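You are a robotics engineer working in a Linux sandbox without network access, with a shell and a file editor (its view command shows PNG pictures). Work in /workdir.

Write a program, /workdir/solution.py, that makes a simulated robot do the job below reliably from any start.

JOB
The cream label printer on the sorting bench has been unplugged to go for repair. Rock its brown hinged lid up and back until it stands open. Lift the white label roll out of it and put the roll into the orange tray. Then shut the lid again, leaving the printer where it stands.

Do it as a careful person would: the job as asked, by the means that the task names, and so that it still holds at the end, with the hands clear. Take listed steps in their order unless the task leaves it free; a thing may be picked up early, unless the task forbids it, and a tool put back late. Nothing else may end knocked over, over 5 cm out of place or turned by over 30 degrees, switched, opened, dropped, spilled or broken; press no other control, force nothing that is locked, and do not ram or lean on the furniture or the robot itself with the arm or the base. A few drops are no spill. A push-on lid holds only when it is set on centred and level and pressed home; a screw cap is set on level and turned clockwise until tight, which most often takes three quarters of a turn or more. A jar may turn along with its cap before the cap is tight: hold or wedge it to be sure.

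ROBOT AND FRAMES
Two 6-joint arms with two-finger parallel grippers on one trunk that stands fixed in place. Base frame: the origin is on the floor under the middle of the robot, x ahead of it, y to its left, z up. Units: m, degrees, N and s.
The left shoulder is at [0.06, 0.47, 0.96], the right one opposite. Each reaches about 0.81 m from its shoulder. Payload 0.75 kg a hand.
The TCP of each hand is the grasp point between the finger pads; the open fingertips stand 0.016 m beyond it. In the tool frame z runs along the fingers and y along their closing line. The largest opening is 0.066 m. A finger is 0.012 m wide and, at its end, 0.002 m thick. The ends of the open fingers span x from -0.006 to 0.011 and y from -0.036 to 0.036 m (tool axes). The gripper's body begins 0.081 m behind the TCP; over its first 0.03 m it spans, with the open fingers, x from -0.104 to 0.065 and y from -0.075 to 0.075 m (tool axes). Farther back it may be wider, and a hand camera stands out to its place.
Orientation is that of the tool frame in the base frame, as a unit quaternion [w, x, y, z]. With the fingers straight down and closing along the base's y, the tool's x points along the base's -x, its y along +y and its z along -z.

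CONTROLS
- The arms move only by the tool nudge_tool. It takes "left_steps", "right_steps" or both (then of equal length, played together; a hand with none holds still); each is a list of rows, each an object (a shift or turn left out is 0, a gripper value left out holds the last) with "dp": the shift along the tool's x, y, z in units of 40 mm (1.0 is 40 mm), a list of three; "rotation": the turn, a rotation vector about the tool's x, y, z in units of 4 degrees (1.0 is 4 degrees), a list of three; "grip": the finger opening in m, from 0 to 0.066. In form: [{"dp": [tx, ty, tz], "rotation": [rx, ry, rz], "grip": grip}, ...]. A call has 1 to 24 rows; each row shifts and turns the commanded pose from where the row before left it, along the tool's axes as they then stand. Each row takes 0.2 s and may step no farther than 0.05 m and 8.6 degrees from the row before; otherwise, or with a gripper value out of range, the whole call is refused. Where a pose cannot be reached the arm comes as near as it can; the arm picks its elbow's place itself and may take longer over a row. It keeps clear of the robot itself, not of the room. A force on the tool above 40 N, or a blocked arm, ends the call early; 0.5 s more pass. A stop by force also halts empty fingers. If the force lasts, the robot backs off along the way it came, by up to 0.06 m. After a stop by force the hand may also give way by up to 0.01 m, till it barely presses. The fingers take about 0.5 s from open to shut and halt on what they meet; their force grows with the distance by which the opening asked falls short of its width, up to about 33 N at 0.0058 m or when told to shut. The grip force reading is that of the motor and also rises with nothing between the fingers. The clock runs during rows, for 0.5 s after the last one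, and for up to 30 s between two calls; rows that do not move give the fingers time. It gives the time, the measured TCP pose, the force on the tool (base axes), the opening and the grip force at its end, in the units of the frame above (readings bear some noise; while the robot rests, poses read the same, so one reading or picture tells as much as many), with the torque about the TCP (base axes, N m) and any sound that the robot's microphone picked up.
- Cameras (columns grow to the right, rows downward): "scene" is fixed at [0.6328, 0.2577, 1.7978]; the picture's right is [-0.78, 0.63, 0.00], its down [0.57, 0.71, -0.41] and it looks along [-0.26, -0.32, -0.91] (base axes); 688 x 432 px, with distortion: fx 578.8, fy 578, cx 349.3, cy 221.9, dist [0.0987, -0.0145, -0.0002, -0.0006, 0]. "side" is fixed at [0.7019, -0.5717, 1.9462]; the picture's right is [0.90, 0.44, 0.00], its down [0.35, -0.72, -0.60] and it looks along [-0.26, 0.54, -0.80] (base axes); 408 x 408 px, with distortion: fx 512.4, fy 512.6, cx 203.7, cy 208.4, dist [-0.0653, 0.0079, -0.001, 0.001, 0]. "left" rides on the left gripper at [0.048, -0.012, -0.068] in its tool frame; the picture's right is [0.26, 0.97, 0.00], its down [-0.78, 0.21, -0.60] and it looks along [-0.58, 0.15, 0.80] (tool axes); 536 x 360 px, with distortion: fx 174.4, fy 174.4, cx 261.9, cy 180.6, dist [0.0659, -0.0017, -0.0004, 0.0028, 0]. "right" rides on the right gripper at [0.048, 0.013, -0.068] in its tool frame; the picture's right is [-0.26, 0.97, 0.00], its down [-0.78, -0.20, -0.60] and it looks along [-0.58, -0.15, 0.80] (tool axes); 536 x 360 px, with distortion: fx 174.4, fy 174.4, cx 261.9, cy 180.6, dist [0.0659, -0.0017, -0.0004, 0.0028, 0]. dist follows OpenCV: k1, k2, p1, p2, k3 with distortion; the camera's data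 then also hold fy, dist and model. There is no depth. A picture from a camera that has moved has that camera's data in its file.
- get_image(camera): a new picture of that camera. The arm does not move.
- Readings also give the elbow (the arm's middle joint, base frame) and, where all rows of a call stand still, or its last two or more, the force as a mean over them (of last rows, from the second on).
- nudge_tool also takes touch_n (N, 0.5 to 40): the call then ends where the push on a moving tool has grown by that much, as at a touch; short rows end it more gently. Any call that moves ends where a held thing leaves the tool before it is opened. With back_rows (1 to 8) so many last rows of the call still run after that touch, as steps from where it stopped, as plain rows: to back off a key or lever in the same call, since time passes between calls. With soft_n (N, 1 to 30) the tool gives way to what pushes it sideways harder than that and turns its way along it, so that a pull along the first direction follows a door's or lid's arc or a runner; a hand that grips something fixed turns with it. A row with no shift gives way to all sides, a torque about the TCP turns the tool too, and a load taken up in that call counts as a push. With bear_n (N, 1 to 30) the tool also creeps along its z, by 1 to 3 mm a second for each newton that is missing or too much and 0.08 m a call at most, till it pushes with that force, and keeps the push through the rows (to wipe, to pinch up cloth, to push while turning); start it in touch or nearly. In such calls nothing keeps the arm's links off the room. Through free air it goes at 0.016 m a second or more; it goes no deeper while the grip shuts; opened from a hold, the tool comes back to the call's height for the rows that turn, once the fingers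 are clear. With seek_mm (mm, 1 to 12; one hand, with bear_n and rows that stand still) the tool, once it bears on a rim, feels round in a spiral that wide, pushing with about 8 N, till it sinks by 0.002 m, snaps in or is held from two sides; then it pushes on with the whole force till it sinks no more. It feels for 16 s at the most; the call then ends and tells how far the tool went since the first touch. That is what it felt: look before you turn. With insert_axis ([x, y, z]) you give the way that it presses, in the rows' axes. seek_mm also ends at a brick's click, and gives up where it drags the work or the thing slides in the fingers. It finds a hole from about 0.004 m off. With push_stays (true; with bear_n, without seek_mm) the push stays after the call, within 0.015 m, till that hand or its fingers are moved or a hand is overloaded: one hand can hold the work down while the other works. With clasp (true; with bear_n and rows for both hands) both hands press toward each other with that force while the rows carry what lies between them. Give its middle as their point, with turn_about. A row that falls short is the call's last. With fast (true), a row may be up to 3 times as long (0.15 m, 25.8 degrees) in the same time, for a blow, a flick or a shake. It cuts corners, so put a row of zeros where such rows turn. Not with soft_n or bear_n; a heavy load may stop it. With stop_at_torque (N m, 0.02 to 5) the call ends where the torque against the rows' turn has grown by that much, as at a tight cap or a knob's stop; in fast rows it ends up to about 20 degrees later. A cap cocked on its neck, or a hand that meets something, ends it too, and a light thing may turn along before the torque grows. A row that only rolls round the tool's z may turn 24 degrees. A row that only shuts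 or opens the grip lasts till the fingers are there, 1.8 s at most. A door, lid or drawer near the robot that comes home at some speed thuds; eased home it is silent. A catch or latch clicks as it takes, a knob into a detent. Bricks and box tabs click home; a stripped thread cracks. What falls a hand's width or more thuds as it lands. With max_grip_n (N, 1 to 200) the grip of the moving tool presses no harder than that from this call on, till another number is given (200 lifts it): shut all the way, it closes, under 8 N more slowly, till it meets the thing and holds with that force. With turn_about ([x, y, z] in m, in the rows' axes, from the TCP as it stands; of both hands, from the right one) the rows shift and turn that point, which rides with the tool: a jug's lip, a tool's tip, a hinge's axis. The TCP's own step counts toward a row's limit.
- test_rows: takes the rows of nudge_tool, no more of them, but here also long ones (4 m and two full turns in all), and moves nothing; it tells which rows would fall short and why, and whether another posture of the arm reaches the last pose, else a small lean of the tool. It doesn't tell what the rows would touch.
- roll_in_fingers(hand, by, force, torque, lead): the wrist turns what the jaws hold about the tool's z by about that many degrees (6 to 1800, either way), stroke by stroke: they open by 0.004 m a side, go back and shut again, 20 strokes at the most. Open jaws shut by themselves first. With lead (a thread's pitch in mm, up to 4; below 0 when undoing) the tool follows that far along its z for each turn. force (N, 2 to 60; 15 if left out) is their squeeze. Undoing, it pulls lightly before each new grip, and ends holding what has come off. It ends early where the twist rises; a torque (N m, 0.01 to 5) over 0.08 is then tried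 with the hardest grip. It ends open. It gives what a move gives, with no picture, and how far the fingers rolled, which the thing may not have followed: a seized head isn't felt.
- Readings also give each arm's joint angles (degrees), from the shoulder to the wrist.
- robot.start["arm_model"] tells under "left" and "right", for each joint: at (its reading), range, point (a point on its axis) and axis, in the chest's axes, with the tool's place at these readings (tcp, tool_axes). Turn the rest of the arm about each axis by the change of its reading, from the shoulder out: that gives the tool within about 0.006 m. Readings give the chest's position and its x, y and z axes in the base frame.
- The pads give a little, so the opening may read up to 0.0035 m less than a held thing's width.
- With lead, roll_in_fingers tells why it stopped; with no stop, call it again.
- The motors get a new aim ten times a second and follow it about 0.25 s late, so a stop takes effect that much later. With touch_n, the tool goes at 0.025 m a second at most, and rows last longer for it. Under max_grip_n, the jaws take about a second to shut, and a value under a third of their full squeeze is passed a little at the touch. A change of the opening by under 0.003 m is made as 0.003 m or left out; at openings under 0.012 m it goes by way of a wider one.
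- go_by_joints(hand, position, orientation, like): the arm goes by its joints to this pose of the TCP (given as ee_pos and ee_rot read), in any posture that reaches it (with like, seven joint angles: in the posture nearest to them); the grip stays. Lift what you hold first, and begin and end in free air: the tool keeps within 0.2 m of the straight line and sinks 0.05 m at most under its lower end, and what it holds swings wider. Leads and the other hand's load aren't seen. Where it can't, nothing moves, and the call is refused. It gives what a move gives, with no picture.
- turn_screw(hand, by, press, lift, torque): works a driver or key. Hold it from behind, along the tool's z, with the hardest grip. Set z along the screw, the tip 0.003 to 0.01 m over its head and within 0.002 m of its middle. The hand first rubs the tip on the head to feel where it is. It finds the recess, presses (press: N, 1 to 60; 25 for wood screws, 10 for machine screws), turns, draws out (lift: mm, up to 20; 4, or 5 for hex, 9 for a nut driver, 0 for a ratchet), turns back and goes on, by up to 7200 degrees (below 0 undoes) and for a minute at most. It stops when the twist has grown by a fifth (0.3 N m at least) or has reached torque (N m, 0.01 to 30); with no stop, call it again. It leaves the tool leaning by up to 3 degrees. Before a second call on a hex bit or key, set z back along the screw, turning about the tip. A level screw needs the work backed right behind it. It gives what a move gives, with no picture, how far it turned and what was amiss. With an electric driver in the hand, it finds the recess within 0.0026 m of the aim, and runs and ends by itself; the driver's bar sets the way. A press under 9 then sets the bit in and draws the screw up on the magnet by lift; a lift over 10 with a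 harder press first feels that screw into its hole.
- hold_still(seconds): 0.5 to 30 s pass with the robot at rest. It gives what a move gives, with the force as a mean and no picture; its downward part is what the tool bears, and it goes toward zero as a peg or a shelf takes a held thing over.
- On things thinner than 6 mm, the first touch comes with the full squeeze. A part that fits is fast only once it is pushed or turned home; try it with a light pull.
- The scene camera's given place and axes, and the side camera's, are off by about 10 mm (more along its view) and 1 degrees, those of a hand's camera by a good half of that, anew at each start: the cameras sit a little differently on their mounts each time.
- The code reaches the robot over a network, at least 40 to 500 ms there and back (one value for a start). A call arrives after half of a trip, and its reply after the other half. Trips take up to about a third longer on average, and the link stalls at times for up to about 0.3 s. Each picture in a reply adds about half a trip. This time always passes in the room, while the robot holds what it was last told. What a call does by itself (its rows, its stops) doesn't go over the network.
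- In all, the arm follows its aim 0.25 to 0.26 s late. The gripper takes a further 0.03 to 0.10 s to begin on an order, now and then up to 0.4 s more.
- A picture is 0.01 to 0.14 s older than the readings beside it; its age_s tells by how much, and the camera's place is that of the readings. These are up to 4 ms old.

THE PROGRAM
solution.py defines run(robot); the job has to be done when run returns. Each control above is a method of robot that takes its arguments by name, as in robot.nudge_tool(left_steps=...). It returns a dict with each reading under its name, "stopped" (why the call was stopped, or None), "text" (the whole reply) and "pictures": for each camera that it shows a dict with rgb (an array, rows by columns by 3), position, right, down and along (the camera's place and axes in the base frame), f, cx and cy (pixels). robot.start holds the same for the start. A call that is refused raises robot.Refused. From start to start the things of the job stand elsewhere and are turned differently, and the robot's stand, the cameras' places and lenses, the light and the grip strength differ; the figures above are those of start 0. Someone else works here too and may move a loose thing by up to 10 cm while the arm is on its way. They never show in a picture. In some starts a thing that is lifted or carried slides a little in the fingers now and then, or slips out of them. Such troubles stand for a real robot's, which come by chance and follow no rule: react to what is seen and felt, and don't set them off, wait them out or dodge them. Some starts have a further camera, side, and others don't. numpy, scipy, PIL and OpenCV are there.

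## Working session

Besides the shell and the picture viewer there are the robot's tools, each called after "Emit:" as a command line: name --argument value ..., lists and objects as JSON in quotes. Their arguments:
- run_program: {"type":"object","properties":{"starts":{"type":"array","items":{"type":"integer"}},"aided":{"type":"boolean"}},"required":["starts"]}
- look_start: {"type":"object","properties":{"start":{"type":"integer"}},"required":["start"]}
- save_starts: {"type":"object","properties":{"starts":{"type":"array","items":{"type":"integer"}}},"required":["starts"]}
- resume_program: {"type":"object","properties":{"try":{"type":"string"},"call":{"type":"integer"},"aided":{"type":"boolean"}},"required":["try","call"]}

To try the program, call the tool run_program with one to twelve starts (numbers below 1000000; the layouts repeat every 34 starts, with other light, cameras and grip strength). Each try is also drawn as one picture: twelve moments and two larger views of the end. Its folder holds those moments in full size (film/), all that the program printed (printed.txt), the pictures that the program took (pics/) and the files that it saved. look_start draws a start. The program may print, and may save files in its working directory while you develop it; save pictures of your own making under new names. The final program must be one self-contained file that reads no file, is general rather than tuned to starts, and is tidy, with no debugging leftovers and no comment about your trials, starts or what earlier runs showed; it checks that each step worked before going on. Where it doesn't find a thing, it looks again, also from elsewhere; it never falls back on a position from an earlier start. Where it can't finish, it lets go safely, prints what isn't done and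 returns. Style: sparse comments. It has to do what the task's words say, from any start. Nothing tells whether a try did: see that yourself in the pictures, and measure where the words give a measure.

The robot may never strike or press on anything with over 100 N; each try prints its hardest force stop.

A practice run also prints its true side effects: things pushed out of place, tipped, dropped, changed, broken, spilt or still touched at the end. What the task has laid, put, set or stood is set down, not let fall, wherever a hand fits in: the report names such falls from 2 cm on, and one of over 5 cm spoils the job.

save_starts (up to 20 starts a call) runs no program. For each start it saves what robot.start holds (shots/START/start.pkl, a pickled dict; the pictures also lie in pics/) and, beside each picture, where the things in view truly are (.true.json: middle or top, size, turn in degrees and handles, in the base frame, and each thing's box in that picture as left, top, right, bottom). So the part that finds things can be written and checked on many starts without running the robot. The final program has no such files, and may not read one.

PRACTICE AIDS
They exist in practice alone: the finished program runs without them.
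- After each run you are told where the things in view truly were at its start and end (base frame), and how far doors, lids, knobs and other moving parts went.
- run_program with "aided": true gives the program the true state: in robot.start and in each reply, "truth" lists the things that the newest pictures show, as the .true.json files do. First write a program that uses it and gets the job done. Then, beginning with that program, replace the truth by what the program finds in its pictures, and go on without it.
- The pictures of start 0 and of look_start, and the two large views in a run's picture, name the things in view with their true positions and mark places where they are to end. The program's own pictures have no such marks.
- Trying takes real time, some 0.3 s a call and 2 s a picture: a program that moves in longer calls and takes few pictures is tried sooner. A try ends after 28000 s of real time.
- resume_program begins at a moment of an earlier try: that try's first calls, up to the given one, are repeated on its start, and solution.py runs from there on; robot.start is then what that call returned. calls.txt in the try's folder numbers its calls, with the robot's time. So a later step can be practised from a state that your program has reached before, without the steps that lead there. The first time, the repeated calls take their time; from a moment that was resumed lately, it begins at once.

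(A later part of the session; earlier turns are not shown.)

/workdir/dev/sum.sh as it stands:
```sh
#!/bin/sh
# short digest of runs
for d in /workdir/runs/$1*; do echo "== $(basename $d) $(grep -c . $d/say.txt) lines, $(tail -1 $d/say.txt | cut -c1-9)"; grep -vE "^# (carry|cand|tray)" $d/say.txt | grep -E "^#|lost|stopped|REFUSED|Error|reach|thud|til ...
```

```bash
cd /workdir && cat src/c_arm.py src/d_scene.py
```

```text
# ---------------------------------------------------------------- arms

class Arm:
    """One arm. Its angles are: azimuth, upper arm from upright, elbow bend, forearm twist, wrist pitch, wrist roll."""

    FRICTION = np.array([0.2, 1.05, 0.35, 0.2, 0.3, 0.3]) * DEG
    PLAY = np.array([0.3, 0.4, 0.5, 1.2, 0.8, 1.2]) * DEG

    def __init__(self, robot, hand, belief):
        self.robot, self.hand, self.belief = robot, hand, belief
        start = robot.start
        model = start['arm_model'][hand]
        self.joints = [i for i, axis in enumerate(model['axis']) if np.linalg.norm(axis) > 0.5]
        _, shoulder, elbow, _, wrist, _ = np.array(model['point'])[self.joints]
        self.shoulder = start['chest position'] + shoulder @ start['chest axes']
        self.upper, self.fore, self.palm = np.linalg.norm(np.diff([shoulder, elbow, wrist, model['tcp']], axis=0), axis=1)
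        self.side = np.sign(self.shoulder[1])
        crank = np.arccos(unit(elbow - shoulder)[2]) - model['at'][self.joints[1]] * DEG
        self.signs = np.array([-self.side, 1, 1, -self.side, 1, -self.side])
        self.offsets = np.array([0, -crank, crank, 0, 0, 0])
        self.limits = np.sort((np.array(model['range'])[self.joints].T * DEG - self.offsets) * self.signs, 0)
        self.sag = np.array([0, 1.3, 0.35, 0, 0.2, 0]) * DEG
        self.drag = np.zeros(6)
        self.load = None
        self.read(start)
        self.command = self.forward(self.angles - self.sag)
        self.seen_at = self.angles
        tcp, axes = self.tcp(self.forward(self.angles))
        pic = Picture(hand, start['pictures'][hand])
        self.stated_mount = self.mount = (axes.T @ (pic.position - tcp), axes.T @ pic.axes)
        self.calibrated = self.calibrate_camera(pic)
        belief.set(hand, 0, np.array([1, 0.7, 0.9, 2.5, 1.2, 2.5]) * DEG)

    @staticmethod
    def tcp(pose):
        return pose[0] - pose[1] @ TIP, pose[1]

    def links(self, q):
        swing = turn(q[0] * Z)
        elbow = self.shoulder + self.upper * swing @ turn(q[1] * Y)[:, 2]
        forearm = swing @ turn((q[1] + q[2]) * Y)
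        return elbow, elbow + self.fore * forearm[:, 2], forearm @ turn(q[3] * Z) @ turn(q[4] * Y) @ turn(q[5] * Z)

    def forward(self, q):
        _, wrist, axes = self.links(q)
        return wrist + axes @ (TIP + self.palm * Z), axes

    def slack(self, pose):
        """How much farther the arm could stretch."""
        return self.upper + self.fore - np.linalg.norm(pose[0] - pose[1] @ (TIP + self.palm * Z) - self.shoulder)

    def postures(self, pose):
        w = pose[0] - pose[1] @ (TIP + self.palm * Z) - self.shoulder
        d = min(np.linalg.norm(w), self.upper + self.fore - 1e-6)
        azimuth, lean = np.arctan2(w[1], w[0]), np.arctan2(np.hypot(w[0], w[1]), w[2])
        upper = lean - np.arccos((self.upper ** 2 + d * d - self.fore ** 2) / (2 * self.upper * d))
        fore = lean + np.arccos((self.fore ** 2 + d * d - self.upper ** 2) / (2 * self.fore * d))
        m = (turn(azimuth * Z) @ turn(fore * Y)).T @ pose[1]
        return [np.array([azimuth, upper, fore - upper, np.arctan2(k * m[1, 2], k * m[0, 2]),
                          k * np.arccos(np.clip(m[2, 2], -1, 1)), np.arctan2(k * m[2, 1], -k * m[2, 0])]) for k in (1, -1)]

    def inverse(self, pose, near):
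        options = [q + 2 * np.pi * np.round((near - q) / (2 * np.pi)) for q in self.postures(pose)]
        return min(options, key=lambda q: np.abs(q - near).sum())

    def leeway(self, q):
        return min((q - self.limits[0]).min(), (self.limits[1] - q).min())

    def trace(self, poses, q):
        """The angles along a list of poses, beginning near q."""
        path = []
        for pose in poses:
            q = self.inverse(pose, q)
            path.append(q)
        return path

    def best_posture(self, poses):
        """The first pose's angles for the wrist posture that stays farthest from the joints' ends along the poses."""
        def merit(q):
            flips = self.load is not None and q[4] * self.angles[4] < 0
            leeway = min(map(self.leeway, self.trace(poses, q)))
            return min(leeway, 30 * DEG) - 0.03 * np.abs(q - self.angles).sum() - 0.15 * flips
        return max(self.postures(poses[0]), key=merit)

    def within_reach(self, tip, along, camera_side):
        """The pose asked for, with the fingers turned away from the shoulder as far as reaching it takes."""
        outward = unit(tip - self.shoulder)
        slack = np.clip(0.4 * self.slack((tip, aim(outward, camera_side))), 4 * MM, 25 * MM)
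        for share in np.linspace(0, 1, 41):
            pose = tip, aim(unit(along + share * (outward - along)), camera_side)
            if self.slack(pose) >= slack:
                return pose
        raise Setback('the printer is out of reach')

    def spheres(self, q, width, load=None):
        elbow, wrist, axes = self.links(q)
        hand = hand_spheres(width)
        if load is not None:
            hand = np.vstack([hand, np.c_[ROLL[::2] + load, np.zeros(len(ROLL) // 2)]])
        points = np.vstack([hand[:, :3] @ axes.T + self.forward(q)[0], np.linspace(elbow, wrist, 7)])
        return points, np.r_[hand[:, 3], np.full(7, 35 * MM)]

    def solids(self):
        """Convex solids that cover the arm as it stands."""
        elbow, wrist, axes = self.links(self.posture)
        tcp, cube = self.tcp(self.pose)[0], box(*[[-45, 45]] * 3, 20)
        parts = [np.vstack(p) for p in zip(fingers(self.width, FINGER), fingers(self.width, FINGER_ROOT))]
        parts += [box([-104, 68], [-45, 45], [-135, -60]), box([-35, 35], [-80, 80], [-200, -55])]
        limbs = [np.vstack([cube + a, cube + b]) for a, b in ((self.shoulder, elbow), (elbow, wrist))]
        return [v @ axes.T + tcp for v in parts] + limbs

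    @property
    def posture(self):
        return self.angles + self.belief[self.hand]

    @property
    def pose(self):
        return self.forward(self.posture)

    def read(self, reply):
        w, x, y, z = reply[self.hand + '_ee_rot']
        axes = Rotation.from_quat([x, y, z, w]).as_matrix()
        rough = (np.array(reply[self.hand + '_joint angles'])[self.joints] * DEG - self.offsets) * self.signs
        self.angles = self.inverse((reply[self.hand + '_ee_pos'] + axes @ TIP, axes), rough)
        self.width = reply[self.hand + '_grip_width']
        self.reply = reply

    def read_picture(self, pic):
        axes = pic.axes @ self.stated_mount[1].T
        self.angles = self.inverse((pic.position + axes @ (TIP - self.stated_mount[0]), axes), self.angles)
        moved = np.abs(self.angles - self.seen_at).sum()
        self.belief.loosen(self.hand, self.PLAY * min(1.0, 0.25 + moved))
        self.seen_at = self.angles

    def camera(self, error):
        tcp, axes = self.tcp(self.forward(self.angles + error))
        return tcp + axes @ self.mount[0], axes @ self.mount[1]

    def in_camera(self, points):
        return (points - self.mount[0]) @ self.mount[1]

    def calibrate_camera(self, pic):
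        """Finds where the hand's camera really sits, from the outlines of the open fingers."""
        origin, axes = self.stated_mount

        def model(x):
            return {k: (v - origin - axes @ x[3:]) @ axes @ turn(x[:3]) for k, v in enumerate(fingers(self.width, FINGER))}

        def sampler(solids):
            samples = outline_samples(pic, solids)
            return {k: tuple(a[(s[0] < 4) | (s[1] < 4)] for a in s) for k, s in samples.items()}

        solids = model(np.zeros(6))
        samples = sampler(solids)
        normal = outline_normals(pic, solids, samples)[2][::3]
        shifts = grid(span(14, 1), span(14, 1), span(20, 2)) * MM
        uv = pic.project(outline_points(solids, samples)[::3] - shifts[:, None])
        light = np.clip(pic.lab[..., 0], 10, 50)
        contrast = (light[pic.pixels(uv + 3 * normal)] - light[pic.pixels(uv - 3 * normal)]).mean(1)
        cov = np.diag(np.square([0.4 * DEG] * 3 + [4 * MM, 4 * MM, 7 * MM]))
        x, _, support = fit_outlines(pic, model, np.r_[0, 0, 0, shifts[contrast.argmax()]], np.zeros(6), cov,
                                     (6, 4, 3, 2), sampler)
        found = all(supported(support, [k], 30, 0.5) for k in (0, 1))
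        if found:
            self.mount = origin + axes @ x[3:], axes @ turn(x[:3])
        return found

    def send(self, targets, grip=None):
        """Plays commanded poses as rows; tells whether all of them ran."""
        rows = []
        for target in targets:
            a, b = self.tcp(self.command), self.tcp(target)
            rotation = turn_between(a[1], b[1])
            count = int(max(np.linalg.norm(b[0] - a[0]) / 0.045, np.linalg.norm(rotation) / (8 * DEG))) + 1
            for k in range(count):
                shift = between(a, b, k / count)[1].T @ (b[0] - a[0]) / count
                rows.append({'dp': (shift / 0.04).tolist(), 'rotation': (rotation / count / (4 * DEG)).tolist()})
            self.command = target
        if grip is not None:
            rows = [dict(row, grip=float(g)) for row, g in zip(rows, np.broadcast_to(grip, len(rows)))]
        for k in range(0, len(rows), 24):
            self.read(self.robot.nudge_tool(**{self.hand + '_steps': rows[k:k + 24]}))
            if self.reply['stopped'] or 'out of reach' in self.reply['text']:
                self.recover_command()
                return False
        return True

    def recover_command(self):
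        lag = 0 if 'commanded pose is now the measured' in self.reply['text'] else self.sag - self.FRICTION * self.drag
        self.command = self.forward(self.angles - lag)

    def follow(self, postures, loaded=False):
        """Goes through postures that lie close together, allowing for the joints' sag and friction."""
        start = last = self.angles
        targets = []
        for q in postures - self.belief[self.hand]:
            self.drag = np.clip(self.drag + (q - last) / (0.15 * DEG), -1, 1)
            targets.append(self.forward(q - self.sag + self.FRICTION * self.drag))
            last = q
        done = self.send(targets)
        if done and not loaded and abs(last[4]) > 12 * DEG:
            self.sag += np.clip(0.4 * (self.angles - last), -0.4 * DEG, 0.4 * DEG) * (np.abs(last - start) > 0.1 * DEG)
        self.check_load()
        return done

    def move(self, *poses, step=12 * MM, loaded=False):
        """Goes in straight lines through the poses; loaded tells that the hand pushes on something."""
        path, here = [], self.pose
        for pose in poses:
            length = np.linalg.norm(pose[0] - here[0]) + 0.15 * np.linalg.norm(turn_between(here[1], pose[1]))
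            count = int(length / step) + 1
            path += [between(here, pose, (k + 1) / count) for k in range(count)]
            here = pose
        return self.follow(self.trace(path, self.posture), loaded)

    def settle(self, pose, tolerance, tries=4):
        """Moves till the fingertips are within a tolerance (mm, along the tool's axes) of the pose."""
        for _ in range(tries):
            if self.near(pose, tolerance):
                break
            self.move(pose)
        return self.near(pose, tolerance)

    def near(self, pose, tolerance):
        tip, axes = self.pose
        return np.all(np.abs((tip - pose[0]) @ axes) < np.multiply(tolerance, MM)) and np.linalg.norm(turn_between(axes, pose[1])) < 3 * DEG

    def set_grip(self, width):
        if abs(width - self.width) > 0.5 * MM:
            self.send([self.command] * 3, grip=width)

    def check_load(self):
        if self.load is not None and self.reply['stopped']:
            self.set_grip(0)
        if self.load is not None and self.width < 0.05:
            self.load = None
            raise Setback('the roll is not in the fingers')

    def swing(self, q):
        """Turns all joints evenly to a posture; tells whether it got there."""
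        if self.load is None:
            try:
                return self.go_by_joints(q - self.belief[self.hand])
            except self.robot.Refused:
                pass
        count = int(np.max(np.abs(q - self.posture) / np.array([2, 2, 2.5, 6, 4, 6]) / DEG)) + 2
        self.follow(np.linspace(self.posture, q, count)[1:])
        return np.linalg.norm(self.pose[0] - self.forward(q)[0]) < 0.03 and np.abs(self.posture - q).max() < 30 * DEG

    def go_by_joints(self, angles):
        drag = np.clip((angles - self.angles) / DEG, -1, 1)
        target = np.clip(angles - self.sag + self.FRICTION * drag, self.limits[0] + DEG, self.limits[1] - DEG)
        tcp, axes = self.tcp(self.forward(target))
        like = np.zeros(7)
        like[self.joints] = (target * self.signs + self.offsets) / DEG
        self.read(self.robot.go_by_joints(hand=self.hand, position=tcp.tolist(), like=like.tolist(),
                                          orientation=np.roll(Rotation.from_matrix(axes).as_quat(), 1).tolist()))
        self.drag, self.command = drag, self.forward(target)
        if self.reply['stopped']:
            self.recover_command()
        return not self.reply['stopped']


# ---------------------------------------------------------------- what is where

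ROLL_DOUBT = [12 * MM, 12 * MM, 3 * MM, 15 * DEG]
BENCH_GRID = grid(0.55 + span(0.22, 0.01), span(0.4, 0.01), [BENCH])


class Scene:
    """The things' poses, kept up to date from pictures."""

    def __init__(self, robot):
        self.robot, self.belief = robot, Belief()
        self.arms = {hand: Arm(robot, hand, self.belief) for hand in HANDS}
        self.cameras = [name for name in robot.start['pictures'] if name not in HANDS]
        for camera in self.cameras:
            self.belief.set(camera, 0, [0.7 * DEG] * 3 + [7 * MM, 7 * MM, 12 * MM])
        self.belief.set('printer', [0, 0, BENCH + PRINTER_HEIGHT, 0], [1, 1, 3 * MM, 3])
        self.belief.set('tray', [0, 0, BENCH, 0], [1, 1, 3 * MM, 3])
        self.belief.set('lid', 0, [0.1 * DEG])
        self.belief.set('roll', 0, [1, 1, 1, 3])
        self.found, self.support = set(), {}
        self.roll_shape = ROLL
        self.first_pictures = {}

    @property
    def printer(self):
        return self.belief['printer']

    @property
    def tray(self):
        return self.belief['tray']

    @property
    def lid(self):
        return self.belief['lid'][0]

    def distance(self, points):
        """How far points are from the bench, the printer and the tray's rim."""
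        p, t = relative(points, self.printer), relative(points, self.tray)
        lid = on_lid(p, -self.lid)
        rim = np.abs(box_distance(t, [-83, 83], [-63, 63])) - 3 * MM
        return np.min([t[:, 2], np.maximum(rim, t[:, 2] - 30 * MM)] + [box_distance(p, *b) for b in BODY_BOUNDS]
                      + [box_distance(lid, *b) for b in LID_BOUNDS], 0)

    def room(self, spots):
        """How far spots on the bench are from the printer, the tray and whatever else was seen lying there."""
        p, t = relative(spots, self.printer), relative(spots, self.tray)
        cluttered = np.ones(len(BENCH_GRID), bool)
        for pic in self.first_pictures.values():
            colours, seen = self.on_bench(pic)
            cluttered &= ~seen | (np.linalg.norm((colours - np.median(colours[seen], 0)) / [2.5, 1, 1.5], axis=1) > 8)
        clutter = np.sort(np.linalg.norm((spots[:, None] - BENCH_GRID[cluttered])[..., :2], axis=-1), 1)[:, 6]
        return np.min([box_distance(p, *b[:2]) for b in BODY_BOUNDS] + [box_distance(t, [-86, 86], [-66, 66]), clutter], 0)

    def clearance(self, arm, q, width, load=None):
        points, radii = arm.spheres(q, width, load)
        return (self.distance(points) - radii).min()

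    def snap(self, camera):
        pic = Picture(camera, self.robot.get_image(camera=camera)['pictures'][camera])
        if camera in HANDS:
            self.arms[camera].read_picture(pic)
        return pic

    def viewpoint(self, pic, error=None):
        error = self.belief[pic.camera] if error is None else error
        if pic.camera in HANDS:
            return self.arms[pic.camera].camera(error)
        return pic.position + pic.axes @ error[3:], pic.axes @ turn(error[:3])

    def on_bench(self, pic):
        """The colours at a grid of points on the bench, and which of the points are in the picture."""
        points = self.in_view(pic, BENCH_GRID)
        uv = pic.project(points)
        colours = pic.lab[pic.pixels(uv)]
        return colours, pic.shows(uv) & (points[:, 2] > 0) & (colours[:, 0] > 25)

    def in_view(self, pic, points):
        origin, axes = self.viewpoint(pic)
        return (points - origin) @ axes

    def blockers(self, pic, thing=None):
        """The arms, and the things other than the one named, as solids in the camera's frame."""
        solids = [v for arm in self.arms.values() if arm.hand != pic.camera for v in arm.solids()]
        if thing in ('tray', 'roll') and 'printer' in self.found:
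            solids += [place(v, self.printer) for v in (BODY['body'], on_lid(LID['lid'], self.lid))]
        if thing == 'roll':
            solids += [place(v, self.tray) for v in TRAY_WALLS]
        elif thing and 'roll' in self.found:
            solids.append(place(1.2 * self.roll_shape, self.belief['roll']))
        solids = [self.in_view(pic, v) for v in solids]
        if pic.camera in HANDS:
            arm = self.arms[pic.camera]
            solids += [arm.in_camera(v) for shape in (FINGER, FINGER_ROOT) for v in fingers(arm.width, shape)]
            if arm.load is not None:
                solids.append(arm.in_camera(1.15 * ROLL + arm.load + TIP))
        return [v for v in solids if (v[:, 2] > MM).sum() > 3]

    def unknowns(self, thing):
        return [thing] + [name for name in ('lid', 'well') if thing == 'printer' and name in self.belief]

    def shape(self, thing, state):
        if thing != 'printer':
            return {thing: TRAY if thing == 'tray' else self.roll_shape}
        solids = BODY | {name: on_lid(v, state['lid'][0]) for name, v in LID.items()}
        if 'well' in state:
            solids['roll'] = place(ROLL, state['well'])
        return solids

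    def search(self, pic, thing, poses):
        """Colour likeness of the thing at each of the poses; the printer's have the lid's angle as a fifth value."""
        origin, axes = self.viewpoint(pic)
        free, scores = pic.free_depth(self.blockers(pic, None if thing == 'roll' else thing)), np.zeros(len(poses))
        state = {name: self.belief[name] for name in self.unknowns(thing)}
        for angles in np.unique(poses[:, 3:], axis=0):
            chosen = np.all(poses[:, 3:] == angles, 1)
            middle = poses[chosen].mean(0)
            solids = {name: place(v, middle) - origin for name, v in self.shape(thing, state | {'lid': middle[4:]}).items()}
            points, colours, weights = surface_samples(solids, 40)
            shifts = (poses[chosen] - middle)[:, None, :3]
            scores[chosen] = likeness(pic, points @ axes + shifts @ axes, colours, weights, free)
        return scores

    def candidates(self, pic, thing, centre, reach, twist, count):
        """The likeliest poses of a thing within reach and twist of a pose."""
        step = np.clip(0.05 * np.linalg.norm(self.viewpoint(pic)[0] - centre[:3]), 8 * MM, 20 * MM)
        lifts = span(20 * MM if pic.camera in HANDS else 0, 10 * MM)
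        lids, finer = [], []
        if thing == 'printer':
            doubt = 0 if twist else np.sqrt(self.belief.marginal(['lid'])[1][0, 0])
            lids = [np.unique(np.clip(self.lid + span(2.5 * doubt, 4 * DEG), 0, LID_OPEN))]
            finer = [span(min(doubt, 2 * DEG), 2 * DEG)]
        poses = grid(*[c + span(reach, step) for c in centre[:2]], centre[2] + lifts * (twist == 0),
                     centre[3] + span(twist, 15 * DEG), *lids)
        poses = np.unique(poses, axis=0)
        scores, best = self.search(pic, thing, poses), []
        floor = max(0.3, 0.75 * scores.max())
        while len(best) < count and scores.max() > floor:
            pose = poses[scores.argmax()]
            scores[(np.linalg.norm(poses[:, :2] - pose[:2], axis=1) < 0.05) & (np.abs(poses[:, 3] - pose[3]) < 40 * DEG)] = 0
            fine = pose + grid(*[span(step, step / 3)] * 2, lifts / 2, span(min(twist, 10 * DEG), 5 * DEG), *finer)
            best.append(fine[self.search(pic, thing, fine).argmax()])
        return best

    def fit(self, pic, thing, pose, loose):
        """Fits the thing's outline from a first pose; gives a merit and the belief's update, or None."""
        names = self.unknowns(thing) + [pic.camera]
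        mean, cov = self.belief.marginal(names)
        cov = cov + np.diag(np.pad(np.square(loose), (0, len(mean) - 4)))
        blockers = self.blockers(pic, thing)
        if thing == 'roll':
            # The roll's underside fades into its shadow.
            blockers.append(self.in_view(pic, place(box([-60, 60], [-60, 60], [-40, -16]), pose)))

        def model(x):
            state = self.belief.unpack(names, x)
            origin, axes = self.viewpoint(pic, state[pic.camera])
            return {name: (place(v, state[thing]) - origin) @ axes for name, v in self.shape(thing, state).items()}

        reaches = (14, 14, 10, 7, 5, 3, 2) if pic.camera in HANDS else (6, 4, 3, 2)
        x, after, support = fit_outlines(pic, model, np.r_[pose, mean[len(pose):]], mean, cov, reaches,
                                         lambda solids: outline_samples(pic, solids, blockers),
                                         0.01 if thing == 'tray' else 0.3)
        surprise = (x - mean) @ np.linalg.solve(cov, x - mean)
        debug('fit', pic, thing, model(x), blockers, support, surprise, x)
        if thing == 'printer':
            matches = supported(support, ['body', 'lid'], 35, 0.5) and supported(support, ['lid', 'tab'], 0, 0.55)
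        else:
            matches = supported(support, ['tray'], 25, 0.5) or supported(support, ['roll'], 12, 0.55)
        if matches and surprise < 50:
            return sum(good for good, _ in support.values()), (names, x, after, support)

    def adopt(self, pic, thing, poses, loose):
        fits = [fit for fit in (self.fit(pic, thing, pose, loose) for pose in poses) if fit]
        if fits:
            names, x, cov, self.support = max(fits, key=lambda fit: fit[0])[1]
            self.belief.loosen(thing, loose)
            self.belief.update(names, x, cov)
            self.found.add(thing)
            debug('located', self, pic, thing, 0.14 if loose[0] > 0.01 else 0)
        return bool(fits)

    def locate_near(self, pic, thing):
        pose = self.belief[thing]
        loose = [2 * MM, 2 * MM, 0.5 * MM, DEG] if thing == 'roll' else [0.5 * MM, 0.5 * MM, 0.1 * MM, 0.2 * DEG]
        return self.adopt(pic, thing, self.candidates(pic, thing, pose, 0.03, 0, 1) + [pose], loose)

    def locate_lid(self, pic):
        """Tries the lid at all of its angles."""
        mean, cov = self.belief.marginal(['lid'])
        self.belief.set('lid', mean, [40 * DEG])
        found = self.locate_near(pic, 'printer')
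        if not found:
            self.belief.set('lid', mean, np.sqrt(cov[0]))
        return found

    def locate(self, pic, thing):
        """Updates the thing's pose from a picture, seeking farther if it isn't where expected."""
        pose = self.belief[thing]
        if thing not in self.found:
            poses = self.candidates(pic, thing, np.r_[0.55, 0, pose[2], 0], 0.5, np.pi / (1 + (thing == 'tray')), 4)
            return self.adopt(pic, thing, poses, np.zeros(4))
        if thing == 'roll':
            return self.locate_near(pic, thing) or debug('lost', self, pic, thing)
        return (self.locate_near(pic, thing)
                or self.adopt(pic, thing, self.candidates(pic, thing, pose, 0.14, 45 * DEG, 3), [0.06, 0.06, 0, 20 * DEG])
                or thing == 'printer' and self.locate_lid(pic) or debug('lost', self, pic, thing))

    def look(self, camera, thing):
        return self.locate(self.snap(camera), thing)

    def resting_height(self, spots):
        """How high the roll's middle lies at these places."""
        points = np.c_[spots, np.zeros(len(spots))]
        p, t = relative(points, self.printer)[:, :2], relative(points, self.tray)[:, :2]
        top, floor = self.printer[2], self.tray[2]
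        places = [np.all(np.abs(p - ROLL_IN_WELL[:2]) < 0.02, 1), np.all(np.abs(p) < 0.075, 1),
                  np.all(np.abs(p - [-0.11, 0]) < 0.045, 1), np.all(np.abs(t) < TRAY_INSIDE, 1)]
        return np.select(places, [top - ROLL_RADIUS, top, top - 0.08, floor + TRAY_FLOOR], floor) + ROLL_RADIUS

    def colour_at(self, pic, points):
        return np.median(pic.lab[pic.pixels(pic.project(self.in_view(pic, points)))], 0)

    def well_is_full(self, pic):
        """Seen from the front, the roll is as light as the printer's top, and the empty well is darker."""
        front, top = (self.colour_at(pic, place(grid(x, span(0.02, 0.005), z), self.printer))[0]
                      for x, z in (([0], [0.006, 0.01, 0.014]), ([-0.05, -0.04, -0.03], [0])))
        return front > 0.8 * top and supported(self.support, ['roll'], 12, 0.8)

    def roll_merit(self, pic, pose, good, total):
        """How surely an outline is the roll's: it has to be whiter than the bench and not made of the printer's edges."""
        colours, seen = self.on_bench(pic)
        paler = self.colour_at(pic, place(0.5 * self.roll_shape, pose) + 12 * MM * Z) - np.median(colours[seen], 0)
        edges = np.vstack([box_edges(*BODY_BOUNDS[0]), box_edges(*WELL_RIM), on_lid(box_edges(*LID_BOUNDS[0]), self.lid)])
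        solids = {'roll': self.in_view(pic, place(self.roll_shape, pose))}
        outline = pic.project(outline_points(solids, outline_samples(pic, solids)))
        shared = total * np.mean(KDTree(pic.project(self.in_view(pic, place(edges, self.printer)))).query(outline)[0] < 2)
        debug('cand', pic.n, pose[:3] * 1e3, int(pose[3] / DEG), self.roll_shape is ROLL, good, total, 'shared %.0f' % shared, paler, 'merit %.2f' % ((good - shared) / (total - shared + 5)))
        return (good - shared) / (total - shared + 5) * (paler[0] > -5 and paler[2] < -4)

    def roll_candidates(self, pic, centre, reach):
        """Where the loose roll may lie, on its side or on end, within reach of a point: (merit, pose, shape), best first."""
        debug('state', self, pic, centre, reach)
        self.found.discard('roll')
        spots = centre[:2] + grid(span(reach, 0.012), span(reach, 0.012))
        spots = np.c_[spots, self.resting_height(spots)]
        if pic.camera in self.first_pictures:
            change = cv2.blur(np.linalg.norm(pic.lab - self.first_pictures[pic.camera].lab, axis=-1), (13, 13))
            spots = spots[change[pic.pixels(pic.project(self.in_view(pic, spots)))] > 8]
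        options = []
        for self.roll_shape, yaws in ((ROLL, span(75 * DEG, 25 * DEG)), (ROLL_ON_END, [0])) * (len(spots) > 0):
            poses = np.vstack([np.c_[spots, np.full(len(spots), yaw)] for yaw in yaws])
            scores = self.search(pic, 'roll', poses)
            for _ in range(4 + 2 * len(yaws)):
                score, pose = scores.max(), poses[scores.argmax()]
                scores[(np.linalg.norm(poses[:, :3] - pose[:3], axis=1) < 0.03) & (np.abs(poses[:, 3] - pose[3]) < 30 * DEG)] = 0
                self.belief.set('roll', pose, ROLL_DOUBT)
                fit = score > 0.35 and self.fit(pic, 'roll', pose, np.zeros(4))
                if fit:
                    _, (_, x, _, support) = fit
                    options.append((self.roll_merit(pic, x[:4], *support['roll']), x[:4], self.roll_shape))
        return sorted((option for option in options if option[0] > 0.5), key=lambda option: -option[0])

    def seek_roll(self, pic, centre, reach):
        for _, pose, self.roll_shape in self.roll_candidates(pic, centre, reach):
            self.belief.set('roll', pose, ROLL_DOUBT)
            if self.adopt(pic, 'roll', [pose], np.zeros(4)):
                return True
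        return False

    def roll_in_tray(self):
        local = relative(self.belief['roll'][:3], self.tray)
        return np.all(np.abs(local[:2]) < TRAY_INSIDE - 12 * MM) and local[2] < TRAY_FLOOR + ROLL_RADIUS + 10 * MM
```

```bash
cd /workdir && cat src/e_job.py
```

```text
# ---------------------------------------------------------------- the job

ANY_DIP = np.array([25, 32, 40, 50, 60]) * DEG
CARRY_GAP = 14 * MM
CARRY_HEIGHT = 42 * MM


def rest_pose(arm):
    return arm.shoulder + [0.24, 0, 0.21], aim(-Z, -X)


def holding(load, stance):
    """The hand's pose, camera underneath, for a stance: the place of the roll's middle, the hand's azimuth and dip."""
    axes = aim(heading(*stance[3:]), heading(stance[3], stance[4] + np.pi / 2))
    return stance[:3] - axes @ load, axes


def stance_of(arm):
    tip, axes = arm.pose
    return np.r_[tip + axes @ arm.load, np.arctan2(-axes[0, 1], axes[1, 1]), np.arctan2(-axes[2, 2], -axes[2, 0])]


def lifted(arm, load, stance, height):
    """Holding the roll higher than in a stance, with the dip lessened as far as reaching it takes."""
    for less in np.linspace(0, 3 * max(height, 0), 7):
        pose = holding(load, stance + [0, 0, height, 0, -less])
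        if arm.slack(pose) > 20 * MM:
            break
    return pose


def back_from(pose, distance):
    return pose[0] - distance * pose[1][:, 2], pose[1]


class Job:
    def __init__(self, robot):
        self.robot, self.scene = robot, Scene(robot)
        self.belief, self.arms = self.scene.belief, self.scene.arms
        self.dips = ANY_DIP
        self.to_do = ['open the lid', 'put the roll into the tray', 'shut the lid']

    def other(self, arm):
        return self.arms[HANDS[arm.hand == 'left']]

    def holder(self):
        return next((arm for arm in self.arms.values() if arm.load is not None), None)

    # Getting about

    def travel(self, arm, *poses):
        """Goes round the things to the first pose, in the posture that suits the later ones."""
        def raised(q):
            tip, axes = arm.forward(q)
            rise = max(BENCH + 0.3 - tip[2], 0)
            return arm.inverse((tip + rise * (Z + 0.5 * unit(arm.shoulder - tip) * [1, 1, 0]), axes), q)

        def is_clear(route):
            path = np.vstack([np.linspace(a, b, 12) for a, b in zip([arm.posture] + route, route)])
            gaps = [self.scene.clearance(arm, q, arm.width, arm.load) for q in path]
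            return min(gaps) > min(0.04, 0.7 * gaps[0], 0.7 * gaps[-1])

        for _ in range(3):
            goal, rest = arm.best_posture(poses), arm.best_posture([rest_pose(arm)])
            up, over = raised(arm.posture), raised(goal)
            route = next(filter(is_clear, ([goal], [up, goal], [over, goal], [up, over, goal], [up, rest, over, goal])), None)
            if route and all(arm.swing(q) for q in route):
                return
        raise Setback(f'the {arm.hand} arm found no free way')

    def back_off(self, arm):
        if arm.load is None and self.scene.clearance(arm, arm.posture, arm.width) < 0.06:
            tip, axes = arm.pose
            arm.move((tip + 0.08 * unit(0.3 * Z - axes[:, 2]), axes))

    def park(self, arm):
        if np.linalg.norm(arm.pose[0] - rest_pose(arm)[0]) > 0.05:
            self.travel(arm, rest_pose(arm))

    # Looking

    def watch(self, arm, thing):
        """Looks from the hand at a thing that ought to be where it was."""
        before = self.belief[thing][:2]
        if not self.scene.look(arm.hand, thing):
            raise Setback(f'lost sight of the {thing}')
        if np.linalg.norm(self.belief[thing][:2] - before) > 0.025:
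            raise Setback(f'the {thing} has moved')

    def find(self, thing):
        """Seeks a thing with the fixed cameras, then with the hands' cameras over the bench."""
        for _ in range(2):
            if any([self.scene.look(camera, thing) for camera in self.scene.cameras]):
                return
            for arm in self.arms.values():
                self.park(arm)
        for point in grid([0.5], [0.1, -0.1, 0.3, -0.3], [BENCH + 0.1]):
            arm = self.view(point)
            if arm and self.scene.look(arm.hand, thing):
                return
        raise Setback(f'the {thing} was not found')

    def view(self, point):
        """Brings a hand's camera, well above the things, to bear on a point; gives that arm, or None."""
        options = []
        for arm in self.arms.values():
            outward = point - arm.shoulder
            for azimuth, dip in grid(np.arctan2(outward[1], outward[0]) + span(40 * DEG, 20 * DEG), [55 * DEG, 70 * DEG]):
                pose = holding(np.array([45, 0, 160]) * MM, np.r_[point, azimuth, dip])
                merit = self.ease(arm, [pose])
                if merit > 0:
                    sight = self.scene.distance(np.linspace(pose[0] - 0.08 * pose[1][:, 2], point + 0.02 * Z, 20)).min()
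                    gap = self.scene.clearance(arm, arm.postures(pose)[0], WIDE_OPEN)
                    options.append((merit + min(sight, 0.02) + min(gap, 0.05) - 0.02 * np.linalg.norm(outward), arm, pose))
        if not options:
            return None
        _, arm, pose = max(options, key=lambda option: option[0])
        self.park(self.other(arm))
        arm.set_grip(WIDE_OPEN)
        self.travel(arm, pose)
        return arm

    def survey(self):
        for camera in self.scene.cameras:
            pic = self.scene.first_pictures[camera] = Picture(camera, self.robot.start['pictures'][camera])
            for thing in ('printer', 'tray'):
                self.scene.locate(pic, thing)

    def face_printer(self):
        """Brings the nearer hand in front of the printer and looks at it; gives that arm."""
        scene = self.scene
        for azimuth in (15, 30, 0, 15):
            if 'printer' not in scene.found:
                self.find('printer')
            arm = min(self.arms.values(), key=lambda a: np.linalg.norm(a.shoulder - scene.printer[:3]))
            self.park(self.other(arm))
            arm.set_grip(WIDE_OPEN)
            before, yaw = scene.printer, scene.printer[3] - arm.side * azimuth * DEG
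            self.travel(arm, (before[:3] - 0.15 * heading(yaw, 0) + 0.115 * Z, aim(heading(yaw, 50 * DEG), -Z)))
            if not scene.look(arm.hand, 'printer'):
                self.find('printer')
            elif np.linalg.norm(scene.printer[:2] - before[:2]) < 0.04:
                return arm
        raise Setback('got no clear view of the printer')

    # The lid

    def tab_pose(self, arm, point, angle=0.0):
        """The fingers one above the other, with their tips at a point (mm) that rides with the lid."""
        printer = self.scene.printer
        dip = np.interp(angle / DEG, [0, 30, 95], [15, 12, 27]) * DEG
        tip = place(on_lid(np.array(point) * MM, angle), printer)
        return arm.within_reach(tip, heading(printer[3] - 4 * DEG * arm.side, dip), -arm.side * Y)

    def open_lid(self):
        scene, arm = self.scene, self.face_printer()
        if scene.lid > LID_OPEN - 7 * DEG:
            return
        angle = max(scene.lid, 0)
        arm.set_grip(0)
        way = [self.tab_pose(arm, [-38, 0, 26], a) for a in np.linspace(angle, LID_OPEN, 4)]
        self.travel(arm, back_from(self.tab_pose(arm, [-38, 0, 30], angle), 0.1), *way)
        for back, tolerance in ((0.06, 6), (0.025, 3), (0, 3)):
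            self.watch(arm, 'printer')
            if not arm.settle(back_from(self.tab_pose(arm, [-38, 0, 12], angle), back), [6, tolerance, 4]):
                debug('unsettled', back)
        self.watch(arm, 'printer')
        if scene.lid < 6 * DEG:
            # Spreading the fingers between the body and the tab frees the catch without tipping the printer.
            arm.send([arm.command] * 8, grip=np.linspace(5, 40, 8) * MM)
            self.belief.set('lid', 10 * DEG, [6 * DEG])
            self.watch(arm, 'printer')
            arm.set_grip(0)
            if scene.lid < 4 * DEG:
                raise Setback('the catch did not give')
        lead = 0
        for _ in range(6):
            arc = np.linspace(scene.lid, min(scene.lid + 30 * DEG, LID_OPEN) + lead, 8)
            arm.move(*[self.tab_pose(arm, [-39, 0, 26], a) for a in arc[1:]], loaded=True)
            self.belief.set('lid', min(arc[-1], LID_OPEN), [6 * DEG])
            self.watch(arm, 'printer')
            if scene.lid > LID_OPEN - 2.5 * DEG:
                break
            lead = np.clip(arc[-1] - scene.lid, 0, 10 * DEG)
        tip, axes = arm.pose
        arm.move((tip + [-0.008, 0, 0.012], axes), back_from((tip, axes), 0.1))
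        self.belief.loosen('lid', 2 * DEG)
        self.watch(arm, 'printer')
        if scene.lid < LID_OPEN - 7 * DEG:
            raise Setback('the lid does not stand open')

    def hook_pose(self, arm, angle, above, aside=48):
        """Shut fingers that reach in from the side over the lid's top, so many mm from the plane of its rim."""
        printer, share = self.scene.printer, np.clip(angle / LID_OPEN, 0, 1)
        tip = place(on_lid(np.array([-15, aside * arm.side, above]) * MM, angle), printer)
        along = heading(printer[3] - arm.side * (65 + 15 * share) * DEG, (40 - 35 * share) * DEG)
        return arm.within_reach(tip, along, -turn(printer[3] * Z) @ turn(angle * Y) @ Z)

    def shut_lid(self):
        scene, arm = self.scene, self.face_printer()
        angle = scene.lid
        arm.set_grip(0)
        way = [self.hook_pose(arm, a, 50) for a in np.linspace(angle, 0, 4)]
        self.travel(arm, self.hook_pose(arm, angle, 72, 125), *way)
        for aside in (85, 48):
            self.watch(arm, 'printer')
            arm.settle(self.hook_pose(arm, angle, 72, aside), [7, 12, 7])
        self.watch(arm, 'printer')
        while angle > 0:
            arc = np.linspace(angle, max(angle - 25 * DEG, 0), 7)
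            arm.move(*[self.hook_pose(arm, a, 48) for a in arc[1:]], loaded=True)
            angle = arc[-1]
            self.belief.set('lid', angle + 3 * DEG, [6 * DEG])
            if scene.look(arm.hand, 'printer') and scene.lid > angle + 20 * DEG:
                raise Setback('the lid did not follow')
        for depth in range(38, -40, -9):
            if scene.lid < 0.5 * DEG and depth < 38:
                break
            arm.move(self.hook_pose(arm, 0, depth), step=6 * MM, loaded=True)
            self.belief.set('lid', DEG, [2 * DEG])
            self.watch(arm, 'printer')
        arm.move(self.hook_pose(arm, 0, 70), self.hook_pose(arm, 0, 100, 110))
        self.belief.set('lid', DEG, [3 * DEG])
        self.watch(arm, 'printer')
        if scene.lid > DEG:
            raise Setback('the lid has not caught')

    # Taking the roll

    def ease(self, arm, poses):
        """Merit of the open hand's way through some poses, by reach, room and wrist; negative if it can't go there."""
        slack = min(map(arm.slack, poses))
        if slack < 6 * MM:
            return -1
        path = arm.trace(poses, arm.best_posture(poses))
        bend = min(min(abs(q[4]), arm.leeway(q)) for q in path)
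        gap = min(self.scene.clearance(arm, q, WIDE_OPEN) for q in path) if bend > 8 * DEG else 0
        return min(gap, 20 * MM) + 0.4 * min(slack, 40 * MM) + 0.04 * min(bend, 25 * DEG) if gap > 2 * MM else -1

    def ease_of_taking(self, arm, load, stance):
        return self.ease(arm, [back_from(holding(load, stance), back) for back in (0, 0.04, 0.1)])

    def grasp(self, arm, thing, load, stance):
        """Slides the open fingers round the roll, by sight, and shuts them; stance() tells where it now seems to be."""
        def target(back=0.0):
            return back_from(holding(load, stance()), back)

        for back, across in ((0.085, 5), (0.055, 2), (0.035, 1.3)):
            arm.settle(target(back), [4, across, 4])
            self.watch(arm, thing)
        for _ in range(4):
            if arm.near(target(0.035), [5, 1.6, 6]):
                break
            arm.settle(target(0.035), [4, 1.3, 4], 2)
            self.watch(arm, thing)
        arm.move(target(), step=7 * MM)
        self.watch(arm, thing)
        if not arm.settle(target(), [4, 3.5, 4], 2) and not arm.near(target(), [7, 5, 8]):
            raise Setback('the fingers did not get round the roll')
        arm.set_grip(0)
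        if abs(arm.width - 2 * ROLL_RADIUS) > 5 * MM:
            arm.set_grip(WIDE_OPEN)
            raise Setback('the fingers did not get the roll')
        tip, axes = arm.pose
        arm.load = (stance()[:3] - tip) @ axes * [1, 0, 1]

    def take_from_printer(self):
        """Gives the arm that has gripped the roll, or None if the roll isn't in its well."""
        scene = self.scene

        def stance():
            well = self.belief['well']
            return np.r_[place(well[:3], scene.printer), scene.printer[3] + well[3], dip]

        self.belief.set('well', ROLL_IN_WELL, [5 * MM, 2.5 * MM, 1.5 * MM, 2 * DEG])
        try:
            arm = self.face_printer()
            if not scene.well_is_full(scene.snap(arm.hand)):
                return None
            for short, dip in ((9, 37 * DEG), (12, 34 * DEG), (15, 31 * DEG)):
                load = np.array([8, 0, short]) * MM
                if arm.slack(holding(load, stance())) > 18 * MM:
                    break
            self.grasp(arm, 'printer', load, stance)
        finally:
            self.belief.forget('well')
        self.dips = ANY_DIP
        return arm

    def pick_up(self):
        """Grips the roll wherever it lies, by its ends if there is room; gives the arm that has it."""
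        scene, options = self.scene, []
        on_side = scene.roll_shape is ROLL

        def stance():
            return np.r_[self.belief['roll'] + [0, 0, 0, twist * DEG], dip * DEG]

        for arm in self.arms.values():
            far = np.linalg.norm(scene.tray[:3] - arm.shoulder)
            for twist, dip in grid(range(-90, 270, 90 if on_side else 30), range(30, 121, 10)):
                by_ends = on_side and twist % 180 == 0
                load = np.array([0, 0, 7 if by_ends else -4]) * MM
                merit = self.ease_of_taking(arm, load, stance())
                if merit > 0:
                    merit += 0.03 * by_ends - 0.1 * max(far - 0.72, 0) - 0.0002 * abs(dip - 50)
                    options.append((merit, arm, twist, dip, load, by_ends))
        try:
            if not options:
                raise Setback('the roll lies where no hand can take it')
            _, arm, twist, dip, load, by_ends = max(options, key=lambda option: option[0])
            debug('pick', arm.hand, twist, dip, by_ends)
            self.park(self.other(arm))
            arm.set_grip(WIDE_OPEN)
            self.travel(arm, back_from(holding(load, stance()), 0.12), holding(load, stance()))
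            self.belief.loosen('roll', [5 * MM, 5 * MM, 0, 10 * DEG * on_side])
            self.watch(arm, 'roll')
            self.grasp(arm, 'roll', load, stance)
        finally:
            scene.found.discard('roll')
        self.dips = ANY_DIP if by_ends else [dip * DEG]
        return arm

    def find_roll(self):
        """Looks from a hand at the places that the fixed cameras suggest, then at the rest of the bench."""
        scene, options = self.scene, []
        for arm in self.arms.values():
            self.park(arm)
        for camera in scene.cameras:
            pic = scene.snap(camera)
            scene.locate(pic, 'printer')
            scene.locate(pic, 'tray')
            options += scene.roll_candidates(pic, np.array([0.6, 0]), 0.55)
        places = [pose[:3] for _, pose, _ in sorted(options, key=lambda option: -option[0])[:4]]
        places += [scene.printer[:3]] + list(grid([0.42, 0.62], [0.1, -0.1, 0.3, -0.3], [BENCH + ROLL_RADIUS]))
        for k, point in enumerate(places):
            if all(np.linalg.norm(point - earlier) > 0.05 for earlier in places[:k]):
                arm = self.view(point)
                if arm and scene.seek_roll(scene.snap(arm.hand), point, 0.13):
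                    return
        raise Setback('the roll was not found')

    def get_roll(self):
        """Gives the arm that has the roll, or None if the roll lies in the tray."""
        arm = self.holder()
        if arm is None and 'roll' not in self.scene.found:
            arm = self.take_from_printer()
            if arm is None:
                self.find_roll()
        return arm or (None if self.scene.roll_in_tray() else self.pick_up())

    # Placing the roll

    def ease_of_placing(self, arm, stance):
        merit = self.ease(arm, [lifted(arm, arm.load, stance, height) for height in (0, 0.04, 0.08)])
        if merit < 0:
            return merit
        path = arm.trace([lifted(arm, arm.load, s, 0.05) for s in np.linspace(stance_of(arm), stance, 8)], arm.posture)
        return merit + 0.01 * (min(min(abs(q[4]), arm.leeway(q)) for q in path) > 12 * DEG)

    def stance_in_tray(self, arm, least_slack):
        """The best stance for setting the roll into the tray; None if the arm has none."""
        tray, options = self.scene.tray, []
        outward = tray[:2] - arm.shoulder[:2]
        for azimuth, dip in grid(np.arctan2(outward[1], outward[0]) + span(60 * DEG, 15 * DEG), self.dips):
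            room = TRAY_INSIDE - np.abs(place(ROLL, np.array([0, 0, 0, azimuth - tray[3]]))[:, :2]).max(0)
            for spot in grid([-1, -0.5, 0, 0.5, 1], [-1, 0, 1]) * (room - 10 * MM):
                stance = np.r_[place(np.r_[spot, TRAY_FLOOR + ROLL_RADIUS], tray), azimuth, dip]
                if arm.slack(holding(arm.load, stance)) > least_slack:
                    merit = self.ease_of_placing(arm, stance) + 0.5 * min(*(room - np.abs(spot)), 25 * MM)
                    options += [(merit - 0.002 * (abs(azimuth) + dip), stance)] * int(merit > 0)
        return max(options, key=lambda option: option[0])[1] if options else None

    def stance_on_bench(self, arm):
        """A stance on the bare bench beside the printer, from which the other hand can take the roll if possible."""
        scene, options = self.scene, []
        spots = place(grid(np.arange(-0.17, -0.04, 0.02), span(0.26, 0.02), [ROLL_RADIUS - PRINTER_HEIGHT]), scene.printer)
        far = np.max([np.linalg.norm(spots - a.shoulder, axis=1) for a in self.arms.values()], 0)
        room = scene.room(spots)
        order = np.argsort(np.maximum(far, 0.66) - 2 * np.minimum(room, 0.065) - 0.15 * spots[:, 0])
        for centre in spots[order][room[order] > 0.05][:6]:
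            for azimuth, dip in grid(-arm.side * np.arange(30, 106, 15) * DEG, self.dips[-3:]):
                merit = self.ease_of_placing(arm, np.r_[centre, azimuth, dip])
                if merit > 0:
                    taking = [self.ease_of_taking(self.other(arm), 7 * MM * Z, np.r_[centre, azimuth + np.pi, d * DEG])
                              for d in (40, 60, 80)]
                    options.append((merit + max(taking) + 0.01 * abs(np.sin(azimuth)), np.r_[centre, azimuth, dip]))
        if not options:
            raise Setback('there is no room for the roll on the bench')
        return max(options, key=lambda option: option[0])[1]

    def carry(self, arm, goal):
        """Lifts the roll and takes it over a stance, no higher than clears the things on the way."""
        start = stance_of(arm)
        count = int(np.linalg.norm((goal - start) * [1, 1, 0, 0.15, 0.15]) / (11 * MM)) + 2
        way = np.linspace(start, goal, count)
        levels = np.full(count, goal[2] + CARRY_HEIGHT)

        def pose(k):
            return lifted(arm, arm.load, way[k], levels[k] - way[k, 2])

        for k in range(count):
            while levels[k] < BENCH + 0.3 and self.scene.clearance(arm, arm.postures(pose(k))[0], arm.width, arm.load) < CARRY_GAP:
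                levels[k] += 3 * MM
        levels = (levels - 12 * MM * np.abs(np.arange(count) - np.arange(count)[:, None])).max(1)
        poses = [pose(k) for k in range(count)]
        path = arm.trace(poses, arm.posture)
        debug('carry', (levels[::2] - BENCH - 0.03) * 1e3, min(map(arm.leeway, path)) / DEG, np.abs(np.diff(path, axis=0)).max() / DEG, min(map(arm.slack, poses)))
        arm.move(poses[0], step=8 * MM)
        arm.settle(poses[0], 6, 2)
        if min(map(arm.leeway, path)) < 2 * DEG or np.abs(np.diff(path, axis=0)).max() > 30 * DEG:
            self.travel(arm, poses[-1], holding(arm.load, goal))
        elif not arm.move(*poses[1:], step=20 * MM):
            raise Setback('the arm was stopped while it carried the roll')

    def set_down(self, arm, stance):
        """Lowers the roll till it rests, lets go and looks at it from above; stance() tells where."""
        def over(height):
            return lifted(arm, load, stance, height)

        load = arm.load
        arm.move(over(0.008), step=5 * MM, loaded=True)
        for depth in (1, 6, 12, 18):
            if arm.pose[0][2] < over(0)[0][2] + (3 + depth / 2) * MM:
                break
            arm.move(over(-depth * MM), step=3 * MM, loaded=True)
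        shift = arm.pose[0] - over(0)[0]
        arm.move(arm.pose, loaded=True)
        arm.load = None
        arm.set_grip(WIDE_OPEN)
        arm.move(*[(tip + shift, axes) for tip, axes in map(over, (0.02, 0.045))], step=6 * MM, loaded=True)
        self.travel(arm, holding(np.array([25, 0, 110]) * MM, np.r_[stance[:4], max(stance[4], 45 * DEG)]))
        if not self.scene.seek_roll(self.scene.snap(arm.hand), stance, 0.06):
            raise Setback('the roll was not seen where it was set down')

    def put_on_bench(self, arm):
        stance = self.stance_on_bench(arm)
        debug('bench', stance[:3] * 1e3, stance[3:] / DEG)
        self.carry(arm, stance)
        self.set_down(arm, stance)

    def put_into_tray(self, arm, stance):
        scene, tray = self.scene, self.scene.tray
        debug('tray', stance[:3] * 1e3, stance[3:] / DEG)

        def follow_tray():
            seen = scene.look(arm.hand, 'tray') or any(scene.look(camera, 'tray') for camera in scene.cameras)
            if not seen or np.linalg.norm(scene.tray[:2] - tray[:2]) > 0.025 or abs(scene.tray[3] - tray[3]) > 6 * DEG:
                raise Setback('the tray is not where it was')
            return stance + np.r_[scene.tray[:3] - tray[:3], 0, 0]

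        self.carry(arm, stance)
        for _ in range(3):
            goal = follow_tray()
            over = lifted(arm, arm.load, goal, CARRY_HEIGHT - 5 * MM)
            if np.linalg.norm((arm.pose[0] - over[0]) * [1, 1, 0.4]) < 5 * MM:
                break
            arm.move(over)
        self.set_down(arm, goal)
        if not any(scene.look(camera, 'tray') for camera in [arm.hand] + scene.cameras) or not scene.roll_in_tray():
            raise Setback('the roll was not seen in the tray')

    def move_roll(self):
        scene = self.scene
        if 'tray' not in scene.found:
            self.find('tray')
        for least_slack in (20 * MM, 10 * MM, 10 * MM):
            arm = self.get_roll()
            if arm is None:
                return
            for camera in scene.cameras:
                scene.look(camera, 'tray')
            stance = self.stance_in_tray(arm, least_slack)
            if stance is not None:
                return self.put_into_tray(arm, stance)
            self.put_on_bench(arm)
        raise Unfinished('the tray is out of reach')

    # The whole

    def attempt(self, step, tries):
        for _ in range(tries):
            try:
                return step()
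            except Setback as trouble:
                reason = str(trouble)
                debug('setback', reason)
                for arm in self.arms.values():
                    self.back_off(arm)
        raise Unfinished(reason)

    def withdraw(self):
        """Sets down what is held and clears the hands away."""
        if self.holder():
            self.put_on_bench(self.holder())
        for arm in self.arms.values():
            self.park(arm)

    def run(self):
        self.survey()
        try:
            for step, tries in ((self.open_lid, 5), (self.move_roll, 10), (self.shut_lid, 5)):
                self.attempt(step, tries)
                self.to_do.pop(0)
        finally:
            self.attempt(self.withdraw, 3)


def run(robot):
    job = Job(robot)
    try:
        job.run()
    except (Unfinished, Setback) as trouble:
        print(f'Not done: {"; ".join(job.to_do)} ({trouble})')
```

```bash
cd /workdir && sh dev/sum.sh 018 170 40
```

```text
== 018_start123 241 lines, cpu 40.05
# INJECT 6 of 25
# setback the roll is not in the fingers
# pick left -30 50 False
 lost 32 scene tray [480.6 77.8 859.8 50.1] t3/3 s0 T:93.6 [ 595. -130. 951.] tray [478. 80.] roll [575. 29. 890.]
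70 nudge l 10 t89.5 [514.5 65.3 950.9] F [ 0.2 1.5 -0.2] w0.0 g26 stopped in row 7 (left hand): the held thing left the tool; the commanded pose is now the measured one l
# setback the roll is not in the fingers
# pick left -90 50 False
 lost 44 scene tray [480.3 77.9 859.7 50.2] t7/9 s0 T:93.6 [ 595. -130. 951.] tray [478. 80.] roll [584. 12. 889.]
95 nudge l 6 t117.0 [586.3 21.5 943.6] F [ 14.9 -13.1 4.5] w0.0 g26 stopped in row 6 (left hand): the held thing left the tool; the commanded pose is now the measured one
# setback the roll is not in the fingers
# pick left -90 50 False
 lost 56 scene tray [480.1 77.9 859.7 50.2] t5/9 s0 T:93.6 [ 595. -130. 951.] tray [478. 80.] roll [587. 16. 889.]
== 018_start128 313 lines, cpu 49.87
# INJECT 2 of 26
# setback the roll is not in the fingers
# pick right 0 50 True
 lost 31 right roll [ 431.4 -308.1 889.2 55.9] r8/77 s0 [-81. -0.6 102.8] T:94.6 [546. 20. 951.] tray [508. 275.] roll [565. 21. 962.]
# setback lost sight of the roll
# setback the roll lies where no hand can take it
# setback the roll lies where no hand can take it
# setback the roll lies where no hand can take it
# setback the roll lies where no hand can take it
# pick right 0 50 True
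 lost 61 right roll [ 426.4 -307.7 888.8 55.7] r10/71 s6 [-81.1 -1. 102.1] T:94.6 [546. 20. 951.] tray [508. 275.] roll [565. 21. 962.]
# setback lost sight of the roll
# pick right 0 50 True
 lost 71 right roll [ 425.2 -308.4 888.7 55.3] r4/57 s0 [-81.2 -1.2 102.3] T:94.6 [546. 20. 951.] tray [508. 275.] roll [565. 21. 962.]
# setback lost sight of the roll
# pick right -60 50 False
 lost 81 right roll [ 431.4 -312. 888.2 -2.1] r1/47 s1 [-38. 65.4 88.9] T:94.6 [546. 20. 951.] tray [508. 275.] roll [565. 21. 962.]
# setback lost sight of the roll
# pick right -60 50 False
 lost 91 right roll [ 445.6 -320.7 888. -1. ] r9/47 s1 [-37.5 65.4 89.5] T:94.6 [546. 20. 951.] tray [508. 275.] roll [565. 21. 962.]
# setback lost sight of the roll
== 018_start140 106 lines, cpu 33.20
# INJECT 22 of 28
# setback the roll is not in the fingers
== 018_start145 127 lines, cpu 33.98
# INJECT 19 of 34
# setback the roll is not in the fingers
# pick left 0 50 True
 loca 42 left printer WIDE [544.4 17.2 949.5 0.4] lid 43.7 b1/59 l155/179 t38/51 s1 [46.1 48.1 91. ] T:42.1 [545. 20. 951.] tray [451. 350.] roll [440. 338. 894.]
== 018_start155 186 lines, cpu 33.99
# INJECT 12 of 33
# setback the roll is not in the fingers
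# pick left -90 50 False
 lost 33 side tray [444.3 229.1 859.9 35.9] t21/23 s0 T:94.2 [545. -80. 951.] tray [432. 231.] roll [546. 52. 890.]
67 nudge l 6 t88.8 [546.6 54.5 943.3] F [ 3.4 -1.9 1.2] w0.0 g26 stopped in row 6 (left hand): the held thing left the tool; the commanded pose is now the measured one le
# setback the roll is not in the fingers
# pick left -90 50 False
 lost 45 side tray [443.6 229.7 859.9 35.9] t20/21 s0 T:94.2 [545. -80. 951.] tray [432. 231.] roll [560. 61. 889.]
== 018_start166 141 lines, cpu 33.36
# INJECT 3 of 30
# setback the roll is not in the fingers
# pick left 0 40 True
 loca 43 left printer WIDE [548.4 12.9 949. -0.9] lid 44.3 b29/31 l128/168 t48/51 s1 [42.6 46. 96.9] T:43.8 [546. 20. 951.] tray [469. 315.] roll [466. 311. 893.]
```

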